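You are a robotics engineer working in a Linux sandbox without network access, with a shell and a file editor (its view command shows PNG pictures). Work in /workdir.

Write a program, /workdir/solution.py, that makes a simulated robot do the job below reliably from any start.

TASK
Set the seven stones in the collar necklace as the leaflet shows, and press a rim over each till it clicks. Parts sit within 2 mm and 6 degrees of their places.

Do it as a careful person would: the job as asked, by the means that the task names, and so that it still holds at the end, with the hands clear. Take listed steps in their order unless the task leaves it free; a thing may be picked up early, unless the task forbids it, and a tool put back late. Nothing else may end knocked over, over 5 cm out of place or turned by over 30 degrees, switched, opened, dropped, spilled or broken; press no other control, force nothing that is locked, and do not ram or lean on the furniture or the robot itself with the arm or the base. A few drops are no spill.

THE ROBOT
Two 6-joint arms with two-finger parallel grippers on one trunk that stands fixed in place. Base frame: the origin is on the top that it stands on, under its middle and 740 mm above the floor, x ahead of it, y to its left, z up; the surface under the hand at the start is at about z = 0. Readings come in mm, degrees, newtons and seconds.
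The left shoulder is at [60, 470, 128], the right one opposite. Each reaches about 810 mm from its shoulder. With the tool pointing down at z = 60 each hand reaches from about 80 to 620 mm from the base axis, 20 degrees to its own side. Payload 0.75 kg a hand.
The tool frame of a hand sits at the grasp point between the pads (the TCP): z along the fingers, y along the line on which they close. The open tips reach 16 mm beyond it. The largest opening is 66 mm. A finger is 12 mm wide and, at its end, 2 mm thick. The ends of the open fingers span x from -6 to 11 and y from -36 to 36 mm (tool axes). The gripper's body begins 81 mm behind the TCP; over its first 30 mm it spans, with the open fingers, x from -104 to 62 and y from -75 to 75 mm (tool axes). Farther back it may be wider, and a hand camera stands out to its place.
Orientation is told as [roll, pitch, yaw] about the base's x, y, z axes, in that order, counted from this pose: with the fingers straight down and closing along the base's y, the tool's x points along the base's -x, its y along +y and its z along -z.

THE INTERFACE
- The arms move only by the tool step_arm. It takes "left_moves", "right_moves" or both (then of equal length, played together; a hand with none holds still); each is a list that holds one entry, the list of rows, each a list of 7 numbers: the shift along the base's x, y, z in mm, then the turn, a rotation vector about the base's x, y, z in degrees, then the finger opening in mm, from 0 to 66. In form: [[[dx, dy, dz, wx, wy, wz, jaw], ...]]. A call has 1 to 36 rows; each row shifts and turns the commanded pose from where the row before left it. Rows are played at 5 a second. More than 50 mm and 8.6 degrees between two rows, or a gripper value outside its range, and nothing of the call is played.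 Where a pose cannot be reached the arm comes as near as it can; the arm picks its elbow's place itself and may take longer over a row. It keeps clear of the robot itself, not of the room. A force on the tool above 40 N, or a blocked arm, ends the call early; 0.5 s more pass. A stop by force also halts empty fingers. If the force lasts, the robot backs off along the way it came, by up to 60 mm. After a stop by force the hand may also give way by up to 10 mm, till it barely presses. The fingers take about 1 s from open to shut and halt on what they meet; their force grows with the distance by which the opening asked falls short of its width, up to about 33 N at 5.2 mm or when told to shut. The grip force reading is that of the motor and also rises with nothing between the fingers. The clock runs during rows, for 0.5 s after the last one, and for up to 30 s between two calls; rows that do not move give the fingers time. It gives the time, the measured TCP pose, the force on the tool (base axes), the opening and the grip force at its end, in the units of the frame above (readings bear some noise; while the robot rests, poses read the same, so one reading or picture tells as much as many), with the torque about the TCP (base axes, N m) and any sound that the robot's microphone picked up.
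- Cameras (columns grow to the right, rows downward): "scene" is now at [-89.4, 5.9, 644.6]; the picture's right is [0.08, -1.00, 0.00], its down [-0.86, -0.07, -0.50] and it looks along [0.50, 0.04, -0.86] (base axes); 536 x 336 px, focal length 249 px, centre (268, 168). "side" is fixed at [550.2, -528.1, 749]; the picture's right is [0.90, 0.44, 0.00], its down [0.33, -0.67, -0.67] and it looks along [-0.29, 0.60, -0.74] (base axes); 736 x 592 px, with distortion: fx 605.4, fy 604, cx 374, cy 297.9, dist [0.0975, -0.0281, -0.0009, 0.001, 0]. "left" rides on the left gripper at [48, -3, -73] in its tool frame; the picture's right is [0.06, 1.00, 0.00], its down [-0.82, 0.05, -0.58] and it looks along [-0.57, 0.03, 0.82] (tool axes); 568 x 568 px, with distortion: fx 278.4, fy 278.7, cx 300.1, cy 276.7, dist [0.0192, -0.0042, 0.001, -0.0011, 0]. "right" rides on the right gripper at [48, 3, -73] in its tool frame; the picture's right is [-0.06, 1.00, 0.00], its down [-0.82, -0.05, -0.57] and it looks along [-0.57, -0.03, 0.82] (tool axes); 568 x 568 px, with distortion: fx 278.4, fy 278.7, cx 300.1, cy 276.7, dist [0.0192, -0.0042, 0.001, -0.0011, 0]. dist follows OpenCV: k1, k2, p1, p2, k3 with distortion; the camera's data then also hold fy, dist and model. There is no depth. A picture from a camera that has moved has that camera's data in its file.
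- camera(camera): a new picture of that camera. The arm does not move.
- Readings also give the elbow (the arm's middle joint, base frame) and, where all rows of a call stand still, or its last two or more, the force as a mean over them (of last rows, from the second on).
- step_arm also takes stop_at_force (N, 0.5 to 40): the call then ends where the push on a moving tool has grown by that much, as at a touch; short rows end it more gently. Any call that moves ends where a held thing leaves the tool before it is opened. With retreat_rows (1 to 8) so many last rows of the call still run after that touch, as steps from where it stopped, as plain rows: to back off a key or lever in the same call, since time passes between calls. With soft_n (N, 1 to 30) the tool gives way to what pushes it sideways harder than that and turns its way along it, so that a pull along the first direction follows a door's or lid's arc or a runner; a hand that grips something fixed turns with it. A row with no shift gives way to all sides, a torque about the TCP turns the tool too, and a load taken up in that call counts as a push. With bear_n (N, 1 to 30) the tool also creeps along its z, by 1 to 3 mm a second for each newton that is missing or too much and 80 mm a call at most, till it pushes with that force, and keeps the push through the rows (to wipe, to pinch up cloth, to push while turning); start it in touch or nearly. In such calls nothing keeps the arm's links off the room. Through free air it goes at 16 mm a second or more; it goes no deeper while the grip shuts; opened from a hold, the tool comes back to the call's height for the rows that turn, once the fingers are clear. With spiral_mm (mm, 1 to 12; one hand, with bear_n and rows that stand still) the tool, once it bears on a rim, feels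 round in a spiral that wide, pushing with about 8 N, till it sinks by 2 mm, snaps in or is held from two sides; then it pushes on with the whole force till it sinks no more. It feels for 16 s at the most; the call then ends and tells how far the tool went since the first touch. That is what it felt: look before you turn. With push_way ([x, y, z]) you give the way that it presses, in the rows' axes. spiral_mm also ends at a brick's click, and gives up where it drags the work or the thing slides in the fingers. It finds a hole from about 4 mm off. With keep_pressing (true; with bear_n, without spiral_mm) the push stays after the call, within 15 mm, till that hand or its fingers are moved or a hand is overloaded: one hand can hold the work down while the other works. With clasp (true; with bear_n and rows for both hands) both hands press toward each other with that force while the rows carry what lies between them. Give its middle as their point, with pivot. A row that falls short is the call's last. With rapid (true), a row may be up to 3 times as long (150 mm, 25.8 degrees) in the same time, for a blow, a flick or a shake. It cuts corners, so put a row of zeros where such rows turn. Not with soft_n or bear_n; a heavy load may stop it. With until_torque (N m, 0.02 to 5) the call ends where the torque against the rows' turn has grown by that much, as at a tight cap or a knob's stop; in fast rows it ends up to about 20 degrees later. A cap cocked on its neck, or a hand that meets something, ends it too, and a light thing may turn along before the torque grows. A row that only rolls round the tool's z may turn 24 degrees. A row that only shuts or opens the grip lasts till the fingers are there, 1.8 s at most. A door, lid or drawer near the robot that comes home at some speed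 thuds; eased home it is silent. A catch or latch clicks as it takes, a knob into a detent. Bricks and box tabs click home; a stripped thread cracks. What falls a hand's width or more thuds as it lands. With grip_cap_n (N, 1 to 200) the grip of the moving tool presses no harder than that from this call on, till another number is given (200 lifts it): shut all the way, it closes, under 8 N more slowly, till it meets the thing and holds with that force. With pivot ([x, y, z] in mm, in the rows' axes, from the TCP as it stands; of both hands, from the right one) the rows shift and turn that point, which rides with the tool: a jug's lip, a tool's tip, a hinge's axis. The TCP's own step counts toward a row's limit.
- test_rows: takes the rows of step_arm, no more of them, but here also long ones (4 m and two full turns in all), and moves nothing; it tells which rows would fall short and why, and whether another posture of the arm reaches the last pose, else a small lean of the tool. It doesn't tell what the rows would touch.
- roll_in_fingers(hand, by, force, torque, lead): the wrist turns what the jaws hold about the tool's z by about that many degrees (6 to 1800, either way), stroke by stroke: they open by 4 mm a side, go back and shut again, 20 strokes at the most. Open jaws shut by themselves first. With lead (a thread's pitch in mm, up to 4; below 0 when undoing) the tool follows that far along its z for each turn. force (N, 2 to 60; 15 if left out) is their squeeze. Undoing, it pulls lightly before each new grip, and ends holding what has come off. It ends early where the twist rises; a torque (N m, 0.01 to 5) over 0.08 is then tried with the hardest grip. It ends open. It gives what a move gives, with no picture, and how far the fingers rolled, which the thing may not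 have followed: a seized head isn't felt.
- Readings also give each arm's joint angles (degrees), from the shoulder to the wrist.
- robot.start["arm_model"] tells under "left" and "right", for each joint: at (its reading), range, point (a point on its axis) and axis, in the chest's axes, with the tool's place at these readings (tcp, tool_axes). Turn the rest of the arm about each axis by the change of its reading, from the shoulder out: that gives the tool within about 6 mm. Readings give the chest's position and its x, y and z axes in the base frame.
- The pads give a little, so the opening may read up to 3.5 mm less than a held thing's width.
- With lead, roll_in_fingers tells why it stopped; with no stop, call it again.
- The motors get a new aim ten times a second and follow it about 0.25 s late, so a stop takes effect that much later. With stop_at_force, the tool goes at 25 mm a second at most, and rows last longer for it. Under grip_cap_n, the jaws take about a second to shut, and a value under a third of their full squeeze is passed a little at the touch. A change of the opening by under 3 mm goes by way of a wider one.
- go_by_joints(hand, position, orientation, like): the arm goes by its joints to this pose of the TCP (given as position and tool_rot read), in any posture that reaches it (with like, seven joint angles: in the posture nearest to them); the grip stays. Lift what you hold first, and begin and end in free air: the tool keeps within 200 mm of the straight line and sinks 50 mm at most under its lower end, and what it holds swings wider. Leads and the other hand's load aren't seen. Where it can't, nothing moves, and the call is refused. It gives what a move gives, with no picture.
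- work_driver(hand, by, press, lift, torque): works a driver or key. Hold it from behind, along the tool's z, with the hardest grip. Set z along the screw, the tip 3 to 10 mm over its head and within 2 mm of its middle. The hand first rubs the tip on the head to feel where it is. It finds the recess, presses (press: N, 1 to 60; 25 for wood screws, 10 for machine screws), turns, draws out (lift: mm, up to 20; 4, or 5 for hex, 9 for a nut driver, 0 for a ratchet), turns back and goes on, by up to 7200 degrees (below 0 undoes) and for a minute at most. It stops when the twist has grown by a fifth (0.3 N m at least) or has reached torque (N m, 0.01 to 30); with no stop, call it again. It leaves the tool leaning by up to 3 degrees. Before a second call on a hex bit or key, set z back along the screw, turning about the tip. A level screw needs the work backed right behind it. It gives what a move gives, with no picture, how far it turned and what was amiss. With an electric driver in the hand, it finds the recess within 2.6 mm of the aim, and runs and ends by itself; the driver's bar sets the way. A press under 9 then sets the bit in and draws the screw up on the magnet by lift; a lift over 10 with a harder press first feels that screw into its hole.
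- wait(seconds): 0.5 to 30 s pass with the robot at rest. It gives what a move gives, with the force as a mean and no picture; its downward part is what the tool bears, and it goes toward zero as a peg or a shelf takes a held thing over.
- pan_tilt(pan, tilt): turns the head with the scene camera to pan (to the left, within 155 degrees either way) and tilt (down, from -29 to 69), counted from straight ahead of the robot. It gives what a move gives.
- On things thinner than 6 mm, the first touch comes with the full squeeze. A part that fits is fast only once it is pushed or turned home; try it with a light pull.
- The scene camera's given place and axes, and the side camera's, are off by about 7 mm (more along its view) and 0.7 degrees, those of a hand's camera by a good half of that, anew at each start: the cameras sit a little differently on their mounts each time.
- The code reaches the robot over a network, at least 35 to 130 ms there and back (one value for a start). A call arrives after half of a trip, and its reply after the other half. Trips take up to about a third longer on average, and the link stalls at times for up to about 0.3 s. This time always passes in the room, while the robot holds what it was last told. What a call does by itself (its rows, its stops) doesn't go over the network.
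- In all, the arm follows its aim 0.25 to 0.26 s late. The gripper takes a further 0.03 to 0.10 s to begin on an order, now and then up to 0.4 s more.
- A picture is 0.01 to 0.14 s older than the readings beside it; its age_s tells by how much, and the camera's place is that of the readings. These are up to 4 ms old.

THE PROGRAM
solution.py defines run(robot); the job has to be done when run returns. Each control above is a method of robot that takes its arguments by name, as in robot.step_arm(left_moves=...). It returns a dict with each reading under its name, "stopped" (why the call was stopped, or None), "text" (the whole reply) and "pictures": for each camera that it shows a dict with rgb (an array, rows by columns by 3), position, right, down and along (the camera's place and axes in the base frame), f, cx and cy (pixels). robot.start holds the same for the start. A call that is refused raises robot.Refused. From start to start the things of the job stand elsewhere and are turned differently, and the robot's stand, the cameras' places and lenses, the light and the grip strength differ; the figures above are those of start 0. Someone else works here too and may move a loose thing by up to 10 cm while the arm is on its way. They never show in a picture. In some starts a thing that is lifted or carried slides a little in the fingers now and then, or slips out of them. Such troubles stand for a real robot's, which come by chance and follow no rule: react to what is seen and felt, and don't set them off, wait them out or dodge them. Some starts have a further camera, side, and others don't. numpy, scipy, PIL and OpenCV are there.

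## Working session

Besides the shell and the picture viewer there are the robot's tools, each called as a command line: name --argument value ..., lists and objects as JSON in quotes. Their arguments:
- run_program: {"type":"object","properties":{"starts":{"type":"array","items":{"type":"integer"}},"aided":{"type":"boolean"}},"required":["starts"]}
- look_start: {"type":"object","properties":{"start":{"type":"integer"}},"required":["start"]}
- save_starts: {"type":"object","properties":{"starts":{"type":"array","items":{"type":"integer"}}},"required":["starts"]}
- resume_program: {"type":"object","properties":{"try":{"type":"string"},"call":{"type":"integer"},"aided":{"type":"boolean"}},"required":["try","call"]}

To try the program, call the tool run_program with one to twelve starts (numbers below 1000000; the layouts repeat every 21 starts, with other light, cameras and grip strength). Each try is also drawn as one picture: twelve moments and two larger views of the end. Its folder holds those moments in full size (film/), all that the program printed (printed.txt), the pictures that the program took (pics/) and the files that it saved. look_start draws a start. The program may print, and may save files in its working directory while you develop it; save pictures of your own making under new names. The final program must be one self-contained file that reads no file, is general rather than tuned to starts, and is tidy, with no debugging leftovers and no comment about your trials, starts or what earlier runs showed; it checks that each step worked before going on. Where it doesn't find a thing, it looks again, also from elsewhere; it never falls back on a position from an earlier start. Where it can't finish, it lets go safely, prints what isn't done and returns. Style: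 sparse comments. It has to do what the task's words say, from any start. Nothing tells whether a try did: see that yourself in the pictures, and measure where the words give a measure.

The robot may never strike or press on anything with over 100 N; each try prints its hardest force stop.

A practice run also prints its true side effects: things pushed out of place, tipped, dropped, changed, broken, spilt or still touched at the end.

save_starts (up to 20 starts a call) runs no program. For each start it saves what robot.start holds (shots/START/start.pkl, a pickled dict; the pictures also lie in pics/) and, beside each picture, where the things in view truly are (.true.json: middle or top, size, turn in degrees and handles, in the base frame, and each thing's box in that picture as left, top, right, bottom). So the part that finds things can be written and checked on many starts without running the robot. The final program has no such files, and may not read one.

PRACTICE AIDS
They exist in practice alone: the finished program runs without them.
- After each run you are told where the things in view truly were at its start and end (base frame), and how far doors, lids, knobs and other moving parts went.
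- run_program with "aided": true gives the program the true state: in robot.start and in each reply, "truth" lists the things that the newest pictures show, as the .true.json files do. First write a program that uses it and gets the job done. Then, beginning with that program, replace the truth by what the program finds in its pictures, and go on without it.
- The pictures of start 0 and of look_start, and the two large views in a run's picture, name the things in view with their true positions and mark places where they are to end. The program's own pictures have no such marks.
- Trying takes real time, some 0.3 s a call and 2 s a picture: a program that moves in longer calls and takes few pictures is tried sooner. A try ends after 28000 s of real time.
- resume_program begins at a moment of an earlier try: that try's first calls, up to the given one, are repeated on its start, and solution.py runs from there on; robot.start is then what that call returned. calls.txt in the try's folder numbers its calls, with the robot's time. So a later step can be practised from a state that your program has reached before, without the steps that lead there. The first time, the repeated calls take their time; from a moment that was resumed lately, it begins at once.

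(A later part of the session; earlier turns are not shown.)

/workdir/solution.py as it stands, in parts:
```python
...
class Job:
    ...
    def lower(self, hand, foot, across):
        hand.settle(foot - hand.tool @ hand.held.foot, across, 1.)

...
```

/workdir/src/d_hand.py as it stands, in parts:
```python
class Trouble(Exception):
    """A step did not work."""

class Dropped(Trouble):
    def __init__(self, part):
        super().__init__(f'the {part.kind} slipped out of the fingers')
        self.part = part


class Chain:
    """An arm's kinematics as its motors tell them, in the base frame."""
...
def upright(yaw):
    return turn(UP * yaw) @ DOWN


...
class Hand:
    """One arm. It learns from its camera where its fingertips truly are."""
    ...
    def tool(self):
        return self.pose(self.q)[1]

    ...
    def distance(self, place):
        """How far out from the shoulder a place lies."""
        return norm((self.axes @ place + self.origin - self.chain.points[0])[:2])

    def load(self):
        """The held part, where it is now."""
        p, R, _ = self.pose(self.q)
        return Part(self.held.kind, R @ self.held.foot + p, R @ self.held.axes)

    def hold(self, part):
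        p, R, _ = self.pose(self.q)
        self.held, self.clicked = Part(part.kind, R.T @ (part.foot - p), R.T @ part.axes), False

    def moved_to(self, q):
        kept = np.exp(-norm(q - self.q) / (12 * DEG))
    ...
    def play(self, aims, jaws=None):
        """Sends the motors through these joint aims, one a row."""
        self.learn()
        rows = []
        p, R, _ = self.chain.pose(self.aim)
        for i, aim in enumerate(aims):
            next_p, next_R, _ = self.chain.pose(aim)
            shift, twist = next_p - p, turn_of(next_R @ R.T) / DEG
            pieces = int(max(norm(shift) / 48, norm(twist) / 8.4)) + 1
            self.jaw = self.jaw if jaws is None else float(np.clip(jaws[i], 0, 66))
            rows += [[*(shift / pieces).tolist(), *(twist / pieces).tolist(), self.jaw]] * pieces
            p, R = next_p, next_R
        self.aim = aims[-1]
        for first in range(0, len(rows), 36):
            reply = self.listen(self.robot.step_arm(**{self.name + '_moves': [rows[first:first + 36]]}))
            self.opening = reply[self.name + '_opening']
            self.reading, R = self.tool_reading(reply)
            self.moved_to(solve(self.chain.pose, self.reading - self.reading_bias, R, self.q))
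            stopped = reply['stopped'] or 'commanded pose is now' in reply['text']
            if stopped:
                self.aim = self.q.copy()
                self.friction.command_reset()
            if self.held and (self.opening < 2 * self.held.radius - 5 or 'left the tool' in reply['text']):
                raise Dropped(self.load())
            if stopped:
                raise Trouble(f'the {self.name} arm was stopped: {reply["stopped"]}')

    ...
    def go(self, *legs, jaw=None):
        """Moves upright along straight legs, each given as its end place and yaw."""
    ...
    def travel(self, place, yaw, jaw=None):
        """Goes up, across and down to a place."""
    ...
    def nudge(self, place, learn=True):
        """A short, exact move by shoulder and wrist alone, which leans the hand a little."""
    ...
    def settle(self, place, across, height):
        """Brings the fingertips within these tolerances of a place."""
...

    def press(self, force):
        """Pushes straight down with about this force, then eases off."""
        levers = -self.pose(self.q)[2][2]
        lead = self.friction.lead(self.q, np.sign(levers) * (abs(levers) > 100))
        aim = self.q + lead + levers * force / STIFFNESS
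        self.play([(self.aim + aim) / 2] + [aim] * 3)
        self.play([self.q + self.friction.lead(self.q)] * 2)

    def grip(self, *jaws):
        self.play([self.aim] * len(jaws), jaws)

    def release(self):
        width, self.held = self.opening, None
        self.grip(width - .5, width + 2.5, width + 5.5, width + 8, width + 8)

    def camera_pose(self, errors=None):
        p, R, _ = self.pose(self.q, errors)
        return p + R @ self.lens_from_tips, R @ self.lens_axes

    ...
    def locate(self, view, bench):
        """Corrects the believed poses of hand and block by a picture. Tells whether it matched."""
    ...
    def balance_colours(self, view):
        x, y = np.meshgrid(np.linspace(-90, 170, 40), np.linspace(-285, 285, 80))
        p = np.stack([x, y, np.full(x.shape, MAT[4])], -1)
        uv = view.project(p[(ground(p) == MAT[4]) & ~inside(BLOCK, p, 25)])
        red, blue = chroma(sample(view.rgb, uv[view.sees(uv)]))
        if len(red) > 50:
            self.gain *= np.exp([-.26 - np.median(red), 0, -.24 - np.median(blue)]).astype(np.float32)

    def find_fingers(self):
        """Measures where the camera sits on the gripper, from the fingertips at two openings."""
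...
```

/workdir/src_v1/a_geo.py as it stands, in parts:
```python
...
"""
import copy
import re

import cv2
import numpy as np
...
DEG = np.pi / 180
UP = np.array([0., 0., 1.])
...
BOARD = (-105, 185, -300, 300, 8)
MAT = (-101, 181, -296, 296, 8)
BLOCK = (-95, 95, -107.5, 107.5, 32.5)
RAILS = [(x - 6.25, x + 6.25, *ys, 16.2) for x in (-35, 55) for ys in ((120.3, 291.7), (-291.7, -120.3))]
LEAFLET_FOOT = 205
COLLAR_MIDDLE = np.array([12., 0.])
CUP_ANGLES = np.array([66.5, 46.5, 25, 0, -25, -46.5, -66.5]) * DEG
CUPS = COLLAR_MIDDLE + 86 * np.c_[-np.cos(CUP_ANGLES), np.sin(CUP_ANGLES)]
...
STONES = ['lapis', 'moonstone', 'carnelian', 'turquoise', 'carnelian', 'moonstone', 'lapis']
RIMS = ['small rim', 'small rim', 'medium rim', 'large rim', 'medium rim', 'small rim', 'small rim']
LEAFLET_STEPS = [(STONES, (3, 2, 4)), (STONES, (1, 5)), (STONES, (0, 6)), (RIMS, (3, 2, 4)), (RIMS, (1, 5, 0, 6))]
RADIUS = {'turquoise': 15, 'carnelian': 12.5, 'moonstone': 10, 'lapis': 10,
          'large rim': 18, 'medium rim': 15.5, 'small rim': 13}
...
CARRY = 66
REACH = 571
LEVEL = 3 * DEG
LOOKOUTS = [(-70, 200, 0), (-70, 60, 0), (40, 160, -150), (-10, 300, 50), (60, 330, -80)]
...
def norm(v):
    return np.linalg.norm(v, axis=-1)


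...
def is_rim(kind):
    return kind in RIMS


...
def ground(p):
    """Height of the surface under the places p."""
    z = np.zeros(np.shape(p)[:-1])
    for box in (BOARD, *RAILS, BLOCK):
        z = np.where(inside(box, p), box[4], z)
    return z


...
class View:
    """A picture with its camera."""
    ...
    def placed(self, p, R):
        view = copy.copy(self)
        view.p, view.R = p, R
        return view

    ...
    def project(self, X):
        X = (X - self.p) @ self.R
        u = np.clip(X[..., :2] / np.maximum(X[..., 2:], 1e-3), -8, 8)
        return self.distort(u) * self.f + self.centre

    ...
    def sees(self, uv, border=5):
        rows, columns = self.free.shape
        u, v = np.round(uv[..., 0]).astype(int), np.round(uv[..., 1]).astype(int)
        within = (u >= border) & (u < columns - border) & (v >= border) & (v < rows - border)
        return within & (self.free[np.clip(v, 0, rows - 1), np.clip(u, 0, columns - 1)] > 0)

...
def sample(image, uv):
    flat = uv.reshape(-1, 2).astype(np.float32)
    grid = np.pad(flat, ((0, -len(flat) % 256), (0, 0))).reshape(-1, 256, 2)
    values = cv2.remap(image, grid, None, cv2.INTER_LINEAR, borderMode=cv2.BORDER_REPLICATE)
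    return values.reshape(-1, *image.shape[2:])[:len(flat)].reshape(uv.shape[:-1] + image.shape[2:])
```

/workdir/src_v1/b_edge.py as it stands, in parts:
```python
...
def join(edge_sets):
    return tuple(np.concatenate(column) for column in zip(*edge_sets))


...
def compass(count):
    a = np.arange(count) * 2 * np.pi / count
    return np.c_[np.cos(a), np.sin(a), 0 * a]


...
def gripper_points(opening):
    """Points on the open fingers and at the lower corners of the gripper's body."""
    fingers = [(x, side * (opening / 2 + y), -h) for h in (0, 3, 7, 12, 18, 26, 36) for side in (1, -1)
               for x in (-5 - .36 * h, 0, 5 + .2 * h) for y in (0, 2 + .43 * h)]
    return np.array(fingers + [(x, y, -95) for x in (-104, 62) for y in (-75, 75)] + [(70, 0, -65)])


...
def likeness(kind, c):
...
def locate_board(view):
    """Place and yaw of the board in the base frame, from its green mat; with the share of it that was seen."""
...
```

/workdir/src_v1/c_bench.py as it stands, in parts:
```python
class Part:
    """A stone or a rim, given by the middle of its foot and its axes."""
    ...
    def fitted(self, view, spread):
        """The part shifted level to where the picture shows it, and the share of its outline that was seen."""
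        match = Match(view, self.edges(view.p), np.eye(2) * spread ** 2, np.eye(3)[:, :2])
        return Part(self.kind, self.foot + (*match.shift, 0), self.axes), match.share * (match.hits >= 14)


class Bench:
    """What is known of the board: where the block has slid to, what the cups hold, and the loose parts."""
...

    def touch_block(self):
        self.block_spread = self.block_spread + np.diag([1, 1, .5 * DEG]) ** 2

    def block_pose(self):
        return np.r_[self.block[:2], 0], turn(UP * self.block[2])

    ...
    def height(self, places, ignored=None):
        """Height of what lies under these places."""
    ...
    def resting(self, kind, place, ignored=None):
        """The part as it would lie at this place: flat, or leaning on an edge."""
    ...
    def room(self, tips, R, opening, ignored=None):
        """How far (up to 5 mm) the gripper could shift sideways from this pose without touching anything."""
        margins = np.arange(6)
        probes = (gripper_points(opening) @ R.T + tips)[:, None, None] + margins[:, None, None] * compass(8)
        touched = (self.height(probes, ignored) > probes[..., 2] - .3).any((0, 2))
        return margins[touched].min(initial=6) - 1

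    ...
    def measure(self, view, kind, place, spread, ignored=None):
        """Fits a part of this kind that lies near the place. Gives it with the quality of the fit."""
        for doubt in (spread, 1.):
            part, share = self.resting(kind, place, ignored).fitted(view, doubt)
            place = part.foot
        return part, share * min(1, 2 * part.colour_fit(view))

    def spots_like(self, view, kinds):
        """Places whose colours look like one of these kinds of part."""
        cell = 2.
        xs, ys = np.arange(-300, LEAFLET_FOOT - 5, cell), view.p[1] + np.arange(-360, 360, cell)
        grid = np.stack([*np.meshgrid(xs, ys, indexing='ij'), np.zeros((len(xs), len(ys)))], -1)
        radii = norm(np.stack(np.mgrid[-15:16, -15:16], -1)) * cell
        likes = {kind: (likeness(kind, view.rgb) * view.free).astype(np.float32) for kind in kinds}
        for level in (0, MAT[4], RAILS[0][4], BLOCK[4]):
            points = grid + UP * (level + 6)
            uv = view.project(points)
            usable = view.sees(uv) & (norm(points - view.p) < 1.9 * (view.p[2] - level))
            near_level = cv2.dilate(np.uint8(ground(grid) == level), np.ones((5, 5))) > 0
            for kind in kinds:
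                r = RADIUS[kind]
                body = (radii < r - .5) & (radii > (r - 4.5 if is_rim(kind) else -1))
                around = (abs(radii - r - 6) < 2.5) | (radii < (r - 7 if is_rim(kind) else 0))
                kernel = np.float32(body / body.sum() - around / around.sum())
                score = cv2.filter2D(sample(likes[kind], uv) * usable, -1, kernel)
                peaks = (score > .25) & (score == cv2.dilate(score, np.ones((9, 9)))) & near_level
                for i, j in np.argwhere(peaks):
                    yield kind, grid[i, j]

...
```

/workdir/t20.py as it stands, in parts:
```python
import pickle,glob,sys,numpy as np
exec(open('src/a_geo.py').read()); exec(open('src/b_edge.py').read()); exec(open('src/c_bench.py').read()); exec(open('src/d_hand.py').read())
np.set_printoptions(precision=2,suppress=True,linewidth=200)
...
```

```bash
cd /workdir && cat src/e_job.py; cat src/z_dev.py; cat mk.sh; cat lib.py
```

```text
class Job:
    def __init__(self, robot):
        self.robot, self.bench = robot, Bench()
        origin, yaw = self.find_board()
        self.hands = [Hand(robot, name, origin, yaw) for name in ('left', 'right')]
        self.busy = set(self.hands)

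    def find_board(self):
        picture = self.robot.start['pictures']['scene']
        for pan, tilt in ((0, 55), (20, 50), (-20, 50), (0, 40), (0, 65)):
            score, origin, yaw = locate_board(View(picture))
            if score > .6:
                return origin, yaw
            self.robot.pan_tilt(pan=pan, tilt=tilt)
            picture = self.robot.camera(camera='scene')['pictures']['scene']
        raise Trouble('the work board is not in sight')

    def park(self, hand):
        hand.travel(np.array([-70, 285 * hand.side, 175.]), 0, jaw=66)
        self.busy.discard(hand)

    def use(self, hand):
        for other in self.busy - {hand}:
            self.park(other)
        self.busy.add(hand)

    def look(self, hand, must_match=True):
        view = hand.picture()
        if not hand.locate(view, self.bench) and must_match:
            raise Trouble(f'the {hand.name} camera does not recognise the board')
        return view.placed(*hand.camera_pose())

    def calibrate(self, hand):
        self.use(hand)
        for x, y, yaw in ((-50, 40, 0), (-70, 70, -15), (-30, 10, 10), (-80, 20, 0)):
            try:
                hand.travel(np.array([x, y * hand.side, 170.]), yaw * DEG * hand.side, jaw=66)
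                hand.balance_colours(self.look(hand))
                hand.travel(np.array([x + 5, (y - 30) * hand.side, 95.]), yaw * DEG * hand.side)
                self.look(hand)
                if hand.find_fingers():
                    return
            except Trouble as trouble:
                print(trouble)
        raise Trouble(f'the {hand.name} hand cannot be calibrated')

    def prepare(self):
        for hand in reversed(self.hands):
            self.calibrate(hand)
            self.park(hand)
            self.bench.survey(self.look(hand, False), RADIUS)

    def search(self, kind):
        """A loose part of this kind; looks round from place after place until one is known."""
        views = [(hand, view) for view in LOOKOUTS for hand in self.hands[::-1 if is_rim(kind) else 1]]
        for hand, (x, y, yaw) in views:
            if any(part.kind == kind for part in self.bench.loose):
                break
            self.use(hand)
            hand.travel(np.array([x, y * hand.side, 175.]), yaw * DEG * hand.side, jaw=66)
            self.bench.survey(self.look(hand, False), [kind])
        parts = [part for part in self.bench.loose if part.kind == kind]
        if not parts:
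            raise Trouble(f'no {kind} is to be found')
        return min(parts, key=lambda part: norm(part.foot[:2]))

    def grasp_for(self, hand, part):
        """The fingertips' place and the yaw that leave the most room round a part."""
        opening, best = 2 * part.radius + 9, (-np.inf,)
        ahead = -part.foot[:2] / max(norm(part.foot[:2]), 120)
        for yaw in np.arange(-165, 91, 15) * DEG * hand.side:
            R = upright(yaw)
            tips = part.foot + 3 * part.axes[:, 2] - UP * (0 if is_rim(part.kind) else .8)
            under = self.bench.height(gripper_points(opening - 6)[:12] @ R.T + tips, part).max()
            lift = np.clip(under + .7 - tips[2], 0, 1.5)
            merit = (self.bench.room(tips + UP * lift, R, opening, part) - lift - 15 * abs(R[:, 1] @ part.axes[:, 2])
                     - 1.5 * R[:2, 0] @ ahead - .7 * np.sin(yaw * hand.side))
            best = max(best, (merit, yaw, tips + UP * lift), key=lambda choice: choice[0])
        return best[2], best[1]

    def pick(self, hand, part):
        self.use(hand)
        bench, kind, width = self.bench, part.kind, 2 * part.radius
        tips, yaw = self.grasp_for(hand, part)
        hand.travel(tips + UP * 24, yaw, jaw=width + 9)
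        view = self.look(hand, False)
        bench.loose.remove(part)
        kinds = dict.fromkeys(RIMS) if is_rim(kind) else [kind]
        seen, quality = max((bench.measure(view, k, part.foot, 2.5) for k in kinds), key=lambda fit: fit[1])
        if quality < .4:
            bench.survey(view, [kind])
            raise Trouble(f'the {kind} is no longer where it was')
        bench.loose.append(seen)
        if seen.kind != kind:
            raise Trouble(f'this is a {seen.kind}, not a {kind}')
        tips, best_yaw = self.grasp_for(hand, seen)
        if seen.tilt > LEVEL or bench.room(tips, upright(yaw), width + 9, seen) < 2:
            yaw = best_yaw
        if norm((tips - hand.tips)[:2]) > 3 or abs(yaw - hand.yaw) > 10 * DEG:
            hand.go((tips + UP * 18, yaw))
            seen = bench.loose[-1] = bench.measure(self.look(hand, False), kind, seen.foot, 1.5, seen)[0]
            tips = np.r_[(seen.foot + 3 * seen.axes[:, 2])[:2], tips[2]]
        hand.go((tips + UP, yaw))
        hand.settle(tips, 1., .6)
        hand.grip(width + 6, width + 2, width - 2, width - 6, 0, 0, 0)
        if abs(hand.opening - width + 1.4) > 1.6:
            raise Trouble(f'the fingers did not close on a {kind}')
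        bench.loose.remove(seen)
        hand.hold(seen)
        hand.held.foot[1] = 0

    def check_load(self, hand, view):
        """Refines where the part sits between the fingers. Tells whether it still sits as it was gripped."""
        load = hand.load()
        seen, share = load.fitted(view, 1.2)
        shift = hand.tool.T @ (seen.foot - load.foot)
        if share > .3:
            hand.held.foot[0] += shift[0] / 2
        return share > .3 and norm(shift) < 1.5

    def lower(self, hand, foot, across):
        hand.settle(foot - hand.tool @ hand.held.foot, across, 1.)

    def put_down(self, hand):
        """Lays the held part on a free, level place that both hands reach."""
        load, bench = hand.load(), self.bench
        p, R = bench.block_pose()
        spots = [R @ (np.r_[COLLAR_MIDDLE, 0] + r * way) + p for r in (0, 16, 32) for way in compass(12)]
        spots += [np.array([BOARD[0] - 38, y, 0.]) for y in range(-120, 121, 20)]
        spots = [np.r_[spot[:2], bench.height(spot)] for spot in spots
                 if all(norm((part.foot - spot)[:2]) > 55 for part in bench.loose)]
        spot = min(spots, key=lambda s: max(other.distance(s) for other in self.hands) + 70 * (s[2] == 0))
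        rise = load.radius * np.sin(load.tilt)
        yaw = -90 * DEG * hand.side if spot[2] else 0
        hand.travel(spot + UP * (rise + hand.held.foot[2] + 10), yaw)
        self.look(hand, False)
        hand.nudge(hand.tips + UP * (spot[2] + rise - .3 - hand.load().foot[2]), learn=False)
        bench.loose.append(Part(load.kind, np.r_[hand.load().foot[:2], spot[2]]))
        hand.release()
        bench.touch_block()

    def insert(self, hand, i):
        """Puts the held stone into its cup, or presses the held rim over its stone."""
        bench, kind = self.bench, hand.held.kind
        yaw = -90 * DEG * hand.side - CUP_ANGLES[i] + bench.block[2]
        hand.travel(bench.seat(i, kind) + UP * (18 if is_rim(kind) else 12) - upright(yaw) @ hand.held.foot, yaw)
        if not self.check_load(hand, self.look(hand)):
            return self.put_down(hand)
        hover = UP * (7 if is_rim(kind) else 4.5)
        hand.go((bench.seat(i, kind) + hover - upright(yaw) @ hand.held.foot, yaw))
        self.look(hand)
        self.lower(hand, bench.seat(i, kind) + hover, .6)
        hand.snapped = False
        hand.nudge(bench.seat(i, kind) - UP * .5 * is_rim(kind) - hand.tool @ hand.held.foot, learn=False)
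        bench.touch_block()
        if is_rim(kind):
            for force in (2, 5, 9):
                if not hand.snapped:
                    hand.press(force)
            if not hand.snapped:
                raise Trouble(f'the {kind} did not click')
        hand.release()
        bench.filled[i] += 1
        hand.go((hand.tips + UP * 20, yaw))
        seen, quality = self.seated(self.look(hand), i, kind)
        if quality < .35 or norm(seen.foot - bench.seat(i, kind)) > 1.5 or is_rim(kind) and not hand.snapped:
            bench.filled[i] -= 1
            bench.loose.append(seen)
            raise Trouble(f'the {kind} does not sit in its place')

    def seated(self, view, i, kind):
        return Part(kind, self.bench.seat(i, kind)).fitted(view, 1.)

    def step(self, i, kind):
        """Takes a part one move nearer to its place."""
        part, seat = self.search(kind), self.bench.seat(i, kind)
        hand = min(self.hands, key=lambda h: max(h.distance(part.foot), h.distance(seat)))
        direct = max(hand.distance(part.foot), hand.distance(seat)) < REACH
        if not direct:
            hand = min(self.hands, key=lambda h: h.distance(part.foot))
        try:
            self.pick(hand, part)
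            if direct and hand.load().tilt < LEVEL:
                self.insert(hand, i)
            else:
                self.put_down(hand)
        except Trouble as trouble:
            print(trouble)
            self.recover(hand, kind)

    def recover(self, hand, kind):
        """Empties the hand and looks for what it had."""
        if hand.held and hand.opening > 2 * hand.held.radius - 5:
            return self.put_down(hand)
        lost, hand.held = hand.held, None
        if hand.jaw == 0:
            hand.release()
        if lost:
            hand.travel(np.r_[hand.tips[:2], 130], hand.yaw, jaw=66)
            self.bench.survey(self.look(hand, False), [kind])

    def work(self):
        self.prepare()
        for kinds, cups in LEAFLET_STEPS:
            for i in cups:
                for _ in range(10):
                    if self.bench.filled[i] <= is_rim(kinds[i]):
                        self.step(i, kinds[i])
                if self.bench.filled[i] <= is_rim(kinds[i]):
                    raise Trouble(f'the {kinds[i]} will not go into place {i + 1}')

    def finish(self):
        for hand in list(self.busy):
            self.park(hand)


def run(robot):
    job = Job(robot)
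    try:
        job.work()
    except Trouble as trouble:
        print('Not done:', trouble)
    job.finish()


import pickle as _pk, time as _time, traceback as _tb
np.set_printoptions(precision=2,suppress=True,linewidth=200)
class Rec:
    def __init__(s,robot):
        s.r=robot; s.start=robot.start; s.Refused=robot.Refused; s.n=0; s.log=[]; s.truth=robot.start.get('truth'); s.last=robot.start; s.views=[]; s.lessons=[]; s.pics=0
    def __getattr__(s,k):
        f=getattr(s.r,k)
        def g(**a):
            s.n+=1; r=f(**a); s.pics+=k=='camera'
            if r.get('truth'): s.truth=r['truth']
            if 't' in r: s.last=r
            rr=dict(r); rr['pictures']={c:{x:y for x,y in p.items() if x!='rgb'} for c,p in (r.get('pictures') or {}).items()}
            s.log.append((s.n,k,a,rr))
            if k=='step_arm':
                for line in r.get('text','').splitlines():
                    if not line.startswith(('left_','right_','left joints','right joints','chest','head ','t:','stops so')): print('   TEXT',s.n,line[:250])
            return r
        return g
    def dump(s,**extra): _pk.dump(dict(log=s.log,views=s.views,lessons=s.lessons,**extra),open('log.pkl','wb'))
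def _wrap(cls,name):
    def deco(g):
        f=getattr(cls,name); setattr(cls,name,lambda self,*a,**k:g(f,self,*a,**k))
    return deco
_M=[None]; _tag=['']; _R=[None]
@_wrap(Match,'__init__')
def _(f,s,*a,**k):
    f(s,*a,**k)
    if len(s.shift)==9: _M[0]=s
@_wrap(Hand,'locate')
def _(f,h,view,bench):
    before=h.tips; ok=f(h,view,bench); r=h.robot; m=_M[0]
    print(f'  {r.n} look {h.name[0]}','' if ok else 'LOST','tips',h.tips,'yaw %.0f'%(h.yaw/DEG),'lean',h.tool[:2,2]/DEG,'corr',h.tips-before,m.hits,'%.2f'%m.share,'blk',bench.block*[1,1,1/DEG],'op',h.opening)
    r.views.append((r.n,h.name,_tag[0],*h.camera_pose(),h.gain.copy(),h.tips,h.tool,h.opening,h.load().__dict__ if h.held else None,bench.block.copy(),list(bench.filled),[p.__dict__ for p in bench.loose]))
    return ok
@_wrap(Hand,'follow')
def _(f,h,path,jaw=None,learn=True):
    goal=h.pose(path[-1])[0]; d=norm(goal-h.tips); q0=h.q.copy(); f(h,path,jaw,learn); r=h.robot
    print(f'    {r.n} move {h.name[0]} d={d:.1f} miss',h.tips-goal,'F',r.last[h.name+'_ft_force'],'' if learn else 'contact')
    r.lessons.append((r.n,h.name,q0,path[-1],h.q.copy(),learn))
@_wrap(Hand,'press')
def _(f,h,force):
    z=h.tips; f(h,force); print(f'    {h.robot.n} PRESS',force,h.tips-z,h.robot.log[-2][3][h.name+'_ft_force'])
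@_wrap(Hand,'find_fingers')
def _(f,h):
    ok=f(h); print('  fingers',ok,h.lens_from_tips-h.lens+h.TIPS,'gain',h.gain); return ok
@_wrap(Hand,'release')
def _(f,h):
    print('  release at',h.load().foot if h.held else None,'tips',h.tips); f(h)
@_wrap(Hand,'hold')
def _(f,h,part):
    f(h,part); print('  hold',part.kind,part.foot,'tilt %.0f'%(part.tilt/DEG),'offset',h.held.foot,'op',h.opening)
@_wrap(Bench,'survey')
def _(f,b,view,kinds,*a,**k):
    f(b,view,kinds,*a,**k); print('  survey',[(p.kind[:6],*p.foot.round().astype(int).tolist(),int(p.tilt/DEG)) for p in b.loose])
@_wrap(Part,'fitted')
def _(f,p,view,spread):
    import sys
    r=f(p,view,spread); who=sys._getframe(2).f_code.co_name
    if who!='measure': print('  fit',who,p.kind,'shift',r[0].foot-p.foot,'share %.2f'%r[1],_truth(p))
    return r
def _truth(p):
    r=_R[0]
    if not r.truth: return ''
    B=[t['centre'] for t in r.start['truth'] if 'block' in t['name']][0]
    c=[(np.r_[np.subtract(t['centre'][:2],B[:2]),t['foot_top_z'][0]],t['tilt']) for t in r.truth if t['name'].replace(' bezel','').startswith(p.kind)]
    if not c: return ''
    c=min(c,key=lambda c:norm(c[0]-p.foot)); return f'truth-model {c[0]-p.foot} tilt {c[1]}'
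for _n in('pick','insert','put_down','recover','search','calibrate'):
    @_wrap(Job,_n)
    def _(f,j,*a,_n=_n):
        r=j.robot; _tag[0]=_n
        if _n!='search': print(f'{r.n} t={r.last["t"]:.0f} {_n.upper()}',*[getattr(x,'name',None) or (f'{x.kind} {x.foot}' if isinstance(x,Part) else x) for x in a],j.bench.seat(a[1],a[0].held.kind) if _n=='insert' else '')
        return f(j,*a)
_run=run
def run(robot):
    _R[0]=robot=Rec(robot); t=_time.time()
    try: _run(robot)
    except Exception: _tb.print_exc(); print(_tb.format_exc())
    finally: robot.dump(); print('END calls',robot.n,'pics',robot.pics,'sim %.0f'%robot.last['t'],'real %.0f'%(_time.time()-t),'cpu %.0f'%_time.process_time())
#!/bin/bash
cd /workdir; cat src/[a-z]_*.py $1 > solution.py; python -m py_compile solution.py
import pickle,json,time,glob
import os
exec(''.join(open(f).read() for f in sorted(glob.glob('/workdir/src/[a-y]_*.py'))))
np.set_printoptions(precision=2,suppress=True,linewidth=200)
def save(n,im): cv2.imwrite('/workdir/pics/'+n,np.ascontiguousarray(np.clip(im,0,255).astype(np.uint8)[...,::-1]))
def mk(d):
    v=View.__new__(View); v.__dict__=d; return v
def short(n): return n.replace(' cabochon','').replace(' bezel','')
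def grid(ims,cols):
    ims=list(ims)
    while len(ims)%cols: ims.append(ims[0]*0)
    return np.vstack([np.hstack(ims[i:i+cols]) for i in range(0,len(ims),cols)])
def loadrun(run):
    D=pickle.load(open(f'/workdir/runs/{run}/log.pkl','rb'))
    files=sorted((f for f in glob.glob(f'/workdir/runs/{run}/pics/*.png') if not os.path.basename(f).startswith('000')),key=lambda f:int(os.path.basename(f).split('_')[0]))
    cams=[(n,r) for n,k,a,r in D['log'] if r.get('pictures')]
    assert len(files)==len(cams),(len(files),len(cams))
    D['file']={n:f for (n,r),f in zip(cams,files)}; D['reply']={n:r for n,k,a,r in D['log']}
    return D
def viewof(D,rec):
    n,h,tag,p,R,gain,tips,tool,opening=rec[:9]
    pic=dict(D['reply'][n]['pictures'][h]); pic['rgb']=cv2.imread(D['file'][n])[...,::-1]
    v=View(pic); v.rgb*=gain
    v=v.placed(p,R)
    return v.without(s@tool.T+tips for s in finger_solids(opening)) if h!='scene' else v
def zoom(v,X,half=70,s=3,pts=(),text='',gamma=.8):
    c=np.round(v.project(np.array(X,float))).astype(int)
    im=np.pad(v.rgb,((400,400),(400,400),(0,0)))[c[1]+400-half:c[1]+400+half,c[0]+400-half:c[0]+400+half]
    im=cv2.resize(255*(np.clip(im,0,255)/255)**gamma,None,fx=s,fy=s,interpolation=cv2.INTER_CUBIC)
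    im=np.ascontiguousarray(np.clip(im,0,255).astype(np.uint8))
    for uv,col in pts:
        for u in uv: cv2.circle(im,tuple(np.int32((u-c+half+.5)*s*8-4)),9,col,-1,cv2.LINE_AA,3)
    im=np.ascontiguousarray(im[::-1,::-1]); cv2.putText(im,text,(3,14),0,.45,(255,255,0),1,cv2.LINE_AA); return im
```

View /workdir/start0/pics/000_side.png

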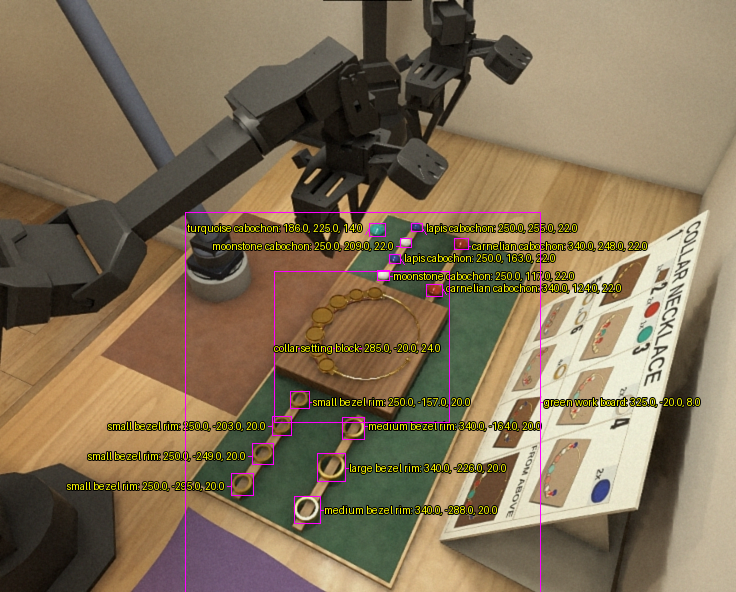

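```bash
cd /workdir && ls runs runs/012* | head -60; python - <<'E'
import json
d=json.load(open('/workdir/start0/pics/000_side.true.json')) if __import__('os').path.exists('/workdir/start0/pics/000_side.true.json') else None
print(d)
import glob
print(glob.glob('/workdir/shots/0/*'),glob.glob('/workdir/shots/0/pics/*'))
E
nproc; cat plot.py; cat t27.py; cat t28.py
```

```text
runs:
002_start1
003_start0
004_start0
004_start5
005_start0
005_start15
005_start6
006_start13
007_start0
008_start0
009_start0
010_start0
011_start1
011_start10
011_start8
011_start9
012_start11
012_start12
012_start13
012_start14
012_start16
012_start17
012_start2
012_start3
012_start4
012_start5
012_start6
012_start7

runs/012_start11:
calls.txt
film
film.png
log.pkl
pics
printed.txt
solution.py

runs/012_start12:
calls.txt
film
film.png
log.pkl
pics
printed.txt
solution.py

runs/012_start13:
calls.txt
film
film.png
log.pkl
pics
printed.txt
solution.py

runs/012_start14:
calls.txt
film
None
['/workdir/shots/0/start.pkl', '/workdir/shots/0/pics'] ['/workdir/shots/0/pics/000_scene.png', '/workdir/shots/0/pics/000_left.json', '/workdir/shots/0/pics/000_left.png', '/workdir/shots/0/pics/000_side.true.json', '/workdir/shots/0/pics/000_scene.json', '/workdir/shots/0/pics/000_scene.true.json', '/workdir/shots/0/pics/000_right.true.json', '/workdir/shots/0/pics/000_right.png', '/workdir/shots/0/pics/000_left.true.json', '/workdir/shots/0/pics/000_side.json', '/workdir/shots/0/pics/000_right.json', '/workdir/shots/0/pics/000_side.png']
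2
import numpy as np,cv2
def scatter(x,y,col,title='',size=(400,300),xl=None,yl=None,rad=3):
    W,H=size; im=np.full((H,W,3),255,np.uint8); x=np.asarray(x,float); y=np.asarray(y,float)
    xl=xl or (x.min()-1e-6,x.max()+1e-6); yl=yl or (y.min()-1e-6,y.max()+1e-6)
    X=lambda v:int(35+(v-xl[0])/(xl[1]-xl[0])*(W-45)); Y=lambda v:int(H-18-(v-yl[0])/(yl[1]-yl[0])*(H-36))
    def ticks(a,b):
        s=10**np.floor(np.log10((b-a)/4)); s*=[k for k in(1,2,5,10) if (b-a)/(s*k)<9][0]; return np.arange(np.ceil(a/s),np.floor(b/s)+1)*s
    for t in ticks(*xl): cv2.line(im,(X(t),15),(X(t),H-18),(220,)*3); cv2.putText(im,'%g'%t,(X(t)-10,H-4),0,.35,(0,0,0),1,cv2.LINE_AA)
    for t in ticks(*yl): cv2.line(im,(35,Y(t)),(W-10,Y(t)),(220,)*3); cv2.putText(im,'%g'%round(t,6),(1,Y(t)+3),0,.35,(0,0,0),1,cv2.LINE_AA)
    for a,b,c in zip(x,y,col): cv2.circle(im,(X(a),Y(b)),rad,tuple(map(int,c)),-1,cv2.LINE_AA)
    cv2.putText(im,title,(40,12),0,.45,(0,0,0),1,cv2.LINE_AA); return im
def sheet(ims,cols,name):
    ims=list(ims)
    while len(ims)%cols: ims.append(ims[0]*0+255)
    cv2.imwrite('/workdir/pics/'+name,np.vstack([np.hstack(ims[i:i+cols]) for i in range(0,len(ims),cols)])[...,::-1])
import re,glob,numpy as np
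np.set_printoptions(precision=2,suppress=True,linewidth=200)
V=lambda s:np.array(s.split(),float)
R={}; S={}; Z={}
for f in sorted(glob.glob('runs/01[012]_start*/printed.txt')):
    for l in open(f):
        m=re.search(r'look (\w) .*yaw (-?\d+)',l)
        if m: yaw=np.radians(float(m[2])); x=-np.array([np.cos(yaw),np.sin(yaw)]); y=np.array([-np.sin(yaw),np.cos(yaw)])
        m=re.search(r'fit (\w+) (.*) shift \[(.*?)\] share (\S+) truth-model \[(.*?)\] tilt (\d+)',l)
        if m:
            s,t=V(m[3]),V(m[5]); (R if m[1]=='check_load' else S).setdefault(m[2],[]).append((s[:2]@x,s[:2]@y,t[:2]@x,t[:2]@y,t[2],float(m[4]),int(m[6])))
        m=re.search(r'INSERT \w+ \d \[(.*?)\]',l)
        if m: seat=V(m[1])
        m=re.search(r'hold (.*) \[.*tilt',l)
        if m: kind=m[1].split(' [')[0]
        if 'PUT_DOWN' in l: seat=None
        m=re.search(r'release at \[(.*?)\]',l)
        if m and seat is not None: Z.setdefault(kind,[]).append((V(m[1])-seat)[2])
for name,D in(('in hand',R),('seated',S)):
  print(name)
  for k,a in D.items():
    a=np.array(a); c=np.polyfit(a[:,0],a[:,2],1)
    print(' %-11s n=%d fit x %.2f+-%.2f y %.2f+-%.2f | truth x %.2f+-%.2f y %.2f+-%.2f z %.2f+-%.2f | slope %.2f | share min %.2f max|shift| %.2f maxtilt %d'%(k,len(a),*np.c_[a.mean(0),a.std(0)][:5].ravel(),c[0],a[:,5].min(),np.hypot(a[:,0],a[:,1]).max(),a[:,6].max()))
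for k,z in Z.items(): print(k,'release height',np.percentile(z,[0,10,25,50,75,90,100]))
from lib import *
for d in sorted(glob.glob('runs/01[012]_start*')):
    L=pickle.load(open(d+'/log.pkl','rb')); seq=[r['truth'] for n,k,a,r in L['log'] if r.get('truth')]
    last={}
    for T in seq[-14:]:
        for t in T:
            if 'cabo' in t['name'] or 'rim' in t['name']:
                if t['centre'][2]<45.5 and t['centre'][2]>39: last[(short(t['name'])[:4],round(t['centre'][1]/15))]=(t['tilt'],t['foot_top_z'][0])
    print(d[-7:],len(last),max(v[0] for v in last.values()),sorted({v[1] for v in last.values()}))
print(seq[-1][0])
```

```bash
cd /workdir && python - <<'E'
import re
p='src/a_geo.py'; s=open(p).read()
s=s.replace("""LEAFLET_STEPS = [(STONES, (3, 2, 4)), (STONES, (1, 5)), (STONES, (0, 6)), (RIMS, (3, 2, 4)), (RIMS, (1, 5, 0, 6))]
""","""LEAFLET_ORDER = [(i, kinds[i]) for kinds in (STONES, RIMS) for i in (3, 2, 4, 1, 5, 0, 6)]
""")
s=s.replace("REACH = 571","REACH = 555")
s=s.replace("import copy\nimport re\n","import copy\nimport re\nfrom collections import Counter\n")
open(p,'w').write(s)
p='src/c_bench.py'; s=open(p).read()
s=s.replace("""    def touch_block(self):
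        self.block_spread = self.block_spread + np.diag([1, 1, .5 * DEG]) ** 2
""","""    def to_do(self):
        return [(i, kind) for i, kind in LEAFLET_ORDER if self.filled[i] <= is_rim(kind)]

    def known(self, kind):
        return [part for part in self.loose if part.kind == kind]

    def lacks(self, kind):
        return len(self.known(kind)) < sum(wanted == kind for _, wanted in self.to_do())

    def touch_block(self, by=1):
        self.block_spread = self.block_spread + np.diag([by, by, by * .5 * DEG]) ** 2
""")
i=s.index("    def spots_like"); 
s=s[:i]+'''    def shows_stone(self, view, i, tolerance):
        stone = Part(STONES[i], self.seat(i, STONES[i]))
        seen, share = stone.fitted(view, 1.)
        return share > .35 and norm(seen.foot - stone.foot) < tolerance

    def spots(self, view):
        """Places whose colours look like some kind of part."""
        cell = 2.
        xs, ys = np.arange(-300, LEAFLET_FOOT - 5, cell), view.p[1] + np.arange(-360, 360, cell)
        grid = np.stack([*np.meshgrid(xs, ys, indexing='ij'), np.zeros((len(xs), len(ys)))], -1)
        radii = norm(np.stack(np.mgrid[-15:16, -15:16], -1)) * cell
        likes = {kind: (likeness(kind, view.rgb) * view.free).astype(np.float32) for kind in RADIUS}
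        for level in (0, MAT[4], RAILS[0][4], BLOCK[4]):
            points = grid + UP * (level + 6)
            uv = view.project(points)
            usable = view.sees(uv) & (norm(points - view.p) < 1.9 * (view.p[2] - level))
            near_level = cv2.dilate(np.uint8(ground(grid) == level), np.ones((5, 5))) > 0
            for kind, r in RADIUS.items():
                body = (radii < r - .5) & (radii > (r - 4.5 if is_rim(kind) else -1))
                around = (abs(radii - r - 6) < 2.5) | (radii < (r - 7 if is_rim(kind) else 0))
                kernel = np.float32(body / body.sum() - around / around.sum())
                score = cv2.filter2D(sample(likes[kind], uv) * usable, -1, kernel)
                peaks = (score > .25) & (score == cv2.dilate(score, np.ones((9, 9)))) & near_level
                for i, j in np.argwhere(peaks):
                    yield kind, grid[i, j]

    def belongs_to_collar(self, kind, place, bare_cups):
        """Whether what looks like this part is rather a part already set or, unless ruled out, a cup."""
        for i, filled in enumerate(self.filled):
            gap = norm((self.seat(i, kind) - place)[:2])
            if gap < (12 if filled > is_rim(kind) else 0) or gap < 20 and is_rim(kind) and bare_cups:
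                return True
        return False

    def survey(self, view, on_collar=False):
        """Notes the loose parts that the picture shows."""
        known, self.loose = self.loose, []
        fits = [self.measure(view, kind, place, 3.) for kind, place in self.spots(view)
                if not self.belongs_to_collar(kind, place, not on_collar)]
        found = [part for part, quality in sorted(fits, key=lambda fit: -fit[1])
                 if quality > .45 and not self.belongs_to_collar(part.kind, part.foot, not on_collar)]
        for part in found + known:
            if all(norm(part.foot[:2] - other.foot[:2]) > 14 for other in self.loose):
                self.loose.append(part)


'''
open(p,'w').write(s)
E
cat > src/e_job.py <<'E'


class Job:
    def __init__(self, robot):
        self.robot, self.bench = robot, Bench()
        self.hands, self.busy = [], set()

    def find_board(self):
        picture = self.robot.start['pictures']['scene']
        for pan, tilt in ((0, 55), (20, 50), (-20, 50), (0, 40), (0, 65), (0, 55)):
            score, origin, yaw = locate_board(View(picture))
            if score > .6:
                return origin, yaw
            self.robot.pan_tilt(pan=pan, tilt=tilt)
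            picture = self.robot.camera(camera='scene')['pictures']['scene']
        raise Trouble('the work board is not in sight')

    def park(self, hand):
        hand.travel(np.array([-70, 285 * hand.side, 175.]), 0, jaw=66)
        self.busy.discard(hand)

    def use(self, hand):
        for other in self.busy - {hand}:
            self.park(other)
        self.busy.add(hand)

    def look(self, hand, must_match=True):
        view = hand.picture()
        if not hand.locate(view, self.bench) and must_match:
            raise Trouble(f'the {hand.name} camera does not recognise the board')
        return view.placed(*hand.camera_pose())

    def look_from(self, hand, x, y, z, yaw, must_match=False):
        """The place and the yaw in degrees are those for the left hand; the right one mirrors them."""
        self.use(hand)
        hand.travel(np.array([x, y * hand.side, z], float), yaw * DEG * hand.side, jaw=66)
        return self.look(hand, must_match)

    def calibrate(self, hand):
        for x, y, yaw in ((-50, 40, 0), (-70, 70, -15), (-60, 100, -30), (-80, 50, 0)):
            while hand.distance(np.array([x, (y - 30) * hand.side, 0])) > REACH - 15:
                y += 10
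            try:
                hand.balance_colours(self.look_from(hand, x, y, 170, yaw, True))
                self.look_from(hand, x + 5, y - 30, 95, yaw, True)
                if hand.find_fingers():
                    return
            except Trouble as trouble:
                print(trouble)
        raise Trouble(f'the {hand.name} hand cannot be calibrated')

    def prepare(self):
        origin, yaw = self.find_board()
        self.hands = [Hand(self.robot, name, origin, yaw) for name in ('left', 'right')]
        self.busy = set(self.hands)
        for hand in reversed(self.hands):
            self.calibrate(hand)
            self.park(hand)
            self.bench.survey(self.look(hand, False))
        for kind in reversed(RADIUS):
            self.search(kind)

    def search(self, kind):
        """Looks round from place after place until all loose parts of this kind are known."""
        hands = self.hands[::-1 if is_rim(kind) else 1]
        for x, y, yaw in LOOKOUTS:
            for hand in hands:
                if self.bench.lacks(kind):
                    self.bench.survey(self.look_from(hand, x, y, 175, yaw))
        for hand in hands:
            if not self.bench.known(kind):
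                self.bench.survey(self.look_from(hand, -50, 40, 110, -90), on_collar=True)

    def grasp_for(self, hand, part):
        """The fingertips' place and the yaw that leave the most room round a part."""
        opening, best = 2 * part.radius + 9, (-np.inf,)
        ahead = -part.foot[:2] / max(norm(part.foot[:2]), 120)
        for yaw in np.arange(-165, 91, 15) * DEG * hand.side:
            R = upright(yaw)
            tips = part.foot + 3 * part.axes[:, 2] - UP * (0 if is_rim(part.kind) else .8)
            under = self.bench.height(gripper_points(opening - 6)[:12] @ R.T + tips, part).max()
            lift = np.clip(under + .7 - tips[2], 0, 1.5)
            merit = (self.bench.room(tips + UP * lift, R, opening, part) - lift - 15 * abs(R[:, 1] @ part.axes[:, 2])
                     - 1.5 * R[:2, 0] @ ahead - .7 * np.sin(yaw * hand.side))
            best = max(best, (merit, yaw, tips + UP * lift), key=lambda choice: choice[0])
        return best[2], best[1]

    def pick(self, hand, part):
        self.use(hand)
        bench, kind, width = self.bench, part.kind, 2 * part.radius
        tips, yaw = self.grasp_for(hand, part)
        hand.travel(tips + UP * 24, yaw, jaw=width + 9)
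        view = self.look(hand, False)
        bench.loose.remove(part)
        kinds = dict.fromkeys(RIMS) if is_rim(kind) else [kind]
        seen, quality = max((bench.measure(view, k, part.foot, 2.5) for k in kinds), key=lambda fit: fit[1])
        if quality < .4:
            raise Trouble(f'the {kind} is no longer where it was')
        bench.loose.append(seen)
        if seen.kind != kind:
            raise Trouble(f'this is a {seen.kind}, not a {kind}')
        tips, best_yaw = self.grasp_for(hand, seen)
        if seen.tilt > LEVEL or bench.room(tips, upright(yaw), width + 9, seen) < 2:
            yaw = best_yaw
        if norm((tips - hand.tips)[:2]) > 3 or abs(yaw - hand.yaw) > 10 * DEG:
            hand.go((tips + UP * 18, yaw))
            seen = bench.loose[-1] = bench.measure(self.look(hand, False), kind, seen.foot, 1.5, seen)[0]
            tips = np.r_[(seen.foot + 3 * seen.axes[:, 2])[:2], tips[2]]
        hand.go((tips + UP, yaw))
        hand.settle(tips, 1., 1.2 if is_rim(kind) else .7)
        hand.grip(width + 6, width + 2, width - 2, width - 6, 0, 0, 0)
        if abs(hand.opening - width + 1.4) > 1.6:
            raise Trouble(f'the fingers did not close on a {kind}')
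        bench.loose.remove(seen)
        hand.hold(seen)

    def check_load(self, hand, view):
        """Refines where the part sits between the fingers."""
        load = hand.load()
        seen, share = load.fitted(view, 1.2)
        shift = hand.tool.T @ (seen.foot - load.foot)
        if share < .3 or norm(shift) > 3:
            raise Trouble(f'the {load.kind} has shifted in the fingers')
        hand.held.foot[0] += .55 * shift[0]

    def put_down(self, hand):
        """Lays the held part on a free, level place that both hands reach."""
        load, bench = hand.load(), self.bench
        p, R = bench.block_pose()
        spots = [R @ (np.r_[COLLAR_MIDDLE, 0] + r * way) + p for r in (0, 16, 32) for way in compass(12)]
        spots += [np.array([BOARD[0] - 38, y, 0.]) for y in range(-120, 121, 20)]
        spots = [np.r_[spot[:2], bench.height(spot)] for spot in spots]
        spot = min(spots, key=lambda spot: max(other.distance(spot) for other in self.hands) + 60 * (spot[2] == 0)
                   + sum(20 * max(0, 55 - norm((part.foot - spot)[:2])) for part in bench.loose))
        rise = load.radius * np.sin(load.tilt)
        yaw = -90 * DEG * hand.side if spot[2] else 0
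        hand.travel(spot + UP * (rise + hand.held.foot[2] + 10), yaw)
        self.look(hand, False)
        hand.lower(np.r_[hand.load().foot[:2], spot[2] + rise])
        bench.loose.append(Part(load.kind, np.r_[hand.load().foot[:2], spot[2]]))
        hand.release()
        bench.touch_block()

    def insert(self, hand, i):
        """Puts the held stone into its cup, or presses the held rim over its stone."""
        bench, kind = self.bench, hand.held.kind
        yaw = -90 * DEG * hand.side - CUP_ANGLES[i] + bench.block[2]
        hover = UP * (8 if is_rim(kind) else 5.5)
        hand.travel(bench.seat(i, kind) + UP * 20 - upright(yaw) @ hand.held.foot, yaw)
        self.check_load(hand, self.look(hand))
        hand.go((bench.seat(i, kind) + hover - upright(yaw) @ hand.held.foot, yaw))
        self.look(hand)
        hand.settle(bench.seat(i, kind) + hover - hand.tool @ hand.held.foot, .6, 2.)
        bench.touch_block()
        hand.lower(bench.seat(i, kind))
        if is_rim(kind):
            for force in (2, 5, 9):
                if not hand.clicked:
                    hand.press(force)
            if not hand.clicked:
                raise Trouble(f'the {kind} did not click')
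        hand.release()
        bench.filled[i] += 1
        hand.go((hand.tips + UP * 20, yaw))
        if not (hand.clicked if is_rim(kind) else bench.shows_stone(self.look(hand, False), i, 1.5)):
            bench.filled[i] -= 1
            bench.loose.append(bench.resting(kind, bench.seat(i, kind)))
            raise Trouble(f'the {kind} does not sit in its place')

    def step(self, i, kind):
        """Takes a part one move nearer to its place; far parts are handed over by way of a spot in the middle."""
        self.search(kind)
        if not self.bench.known(kind):
            raise Trouble(f'no {kind} is to be found')
        part = min(self.bench.known(kind), key=lambda part: norm(part.foot[:2]))
        seat = self.bench.seat(i, kind)
        near = min(self.hands, key=lambda hand: hand.distance(part.foot))
        best = min(self.hands, key=lambda hand: max(hand.distance(part.foot), hand.distance(seat)))
        direct = max(best.distance(part.foot), best.distance(seat)) < max(REACH, near.distance(part.foot) + 40)
        hand = best if direct else near
        try:
            self.pick(hand, part)
            if direct and hand.load().tilt < LEVEL:
                self.insert(hand, i)
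            else:
                self.put_down(hand)
        except Trouble as trouble:
            print(trouble)
            self.recover(hand, i)

    def recover(self, hand, i):
        """Gets the hand clear, takes a new look at things and lays down what it still holds."""
        for _ in range(3):
            try:
                if hand.anchored:
                    self.bench.filled[i] = 2
                if hand.anchored or hand.jaw == 0 and not hand.held:
                    hand.release()
                hand.travel(np.r_[hand.tips[:2], 100], hand.yaw)
                self.bench.touch_block(4)
                if hand.held:
                    self.look(hand, False)
                    return self.put_down(hand)
                hand.travel(np.r_[hand.tips[:2], 140], hand.yaw, jaw=66)
                return self.bench.survey(self.look(hand, False))
            except Trouble as trouble:
                print(trouble)
        raise Trouble(f'the {hand.name} hand does not get clear')

    def inspect_stones(self):
        """A cup counts as empty again if neither hand's camera sees its stone."""
        doubtful = range(len(CUPS))
        for hand in sorted(self.hands, key=lambda hand: hand not in self.busy):
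            if doubtful:
                view = self.look_from(hand, -60, 30, 130, 0)
                doubtful = [i for i in doubtful if not self.bench.shows_stone(view, i, 2.5)]
        for i in doubtful:
            self.bench.filled[i] = 0

    def work(self):
        self.prepare()
        tries = Counter()
        while self.bench.to_do():
            task = i, kind = self.bench.to_do()[0]
            tries[task] += 1
            if tries[task] > 10:
                raise Trouble(f'the {kind} will not go into cup {i + 1}')
            self.step(i, kind)
            if not is_rim(kind) and all(self.bench.filled):
                self.inspect_stones()

    def finish(self):
        """Empties the hands and takes them away from the work."""
        for hand in list(self.busy):
            if hand.held and not hand.anchored:
                self.attempt(self.put_down, hand)
            if hand.jaw == 0:
                self.attempt(hand.release)
            if not self.attempt(self.park, hand):
                self.attempt(self.park, hand)

    def attempt(self, action, *arguments):
        try:
            action(*arguments)
            return True
        except (Trouble, self.robot.Refused, np.linalg.LinAlgError) as trouble:
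            print(trouble)
            return False


def run(robot):
    job = Job(robot)
    job.attempt(job.work)
    job.finish()
    left = [f'{kind} at cup {i + 1}' for i, kind in job.bench.to_do()]
    print('Not done (cups counted from the left): ' + ', '.join(left) if left else 'All stones and rims are set.')
E
python - <<'E'
p='/workdir/src/d_hand.py'; s=open(p).read()
s=s.replace('''class Dropped(Trouble):
    def __init__(self, part):
        super().__init__(f'the {part.kind} slipped out of the fingers')
        self.part = part


''','')
s=s.replace('''                raise Dropped(self.load())
''','''                kind, self.held = self.held.kind, self.held if self.clicked else None
                raise Trouble(f'the {kind} slipped out of the fingers')
''')
s=s.replace('''R.T @ part.axes), False
''','''R.T @ part.axes), False
        self.held.foot[1] = 0
''')
s=s.replace('''    def press(self, force):''','''    def lower(self, foot):
        """Sets the held part down with its foot at this place."""
        for _ in range(4):
            self.nudge(foot - UP * .5 - self.tool @ self.held.foot, learn=False)
            miss = self.load().foot - foot
            if self.anchored or miss[2] < 1.5 or is_rim(self.held.kind) and miss[2] < 4 and norm(miss[:2]) < .7:
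                return

    def press(self, force):''')
open(p,'w').write(s)
E
python -V; tail -c 300 src/b_edge.py | cat -A | tail -3; head -c 100 src/c_bench.py | cat -A | head -4
```

```text
Python 3.13.15
    return best$
$
$
$
$
class Part:$
    """A stone or a rim, given by the middle of its foot and its axes."""$
```

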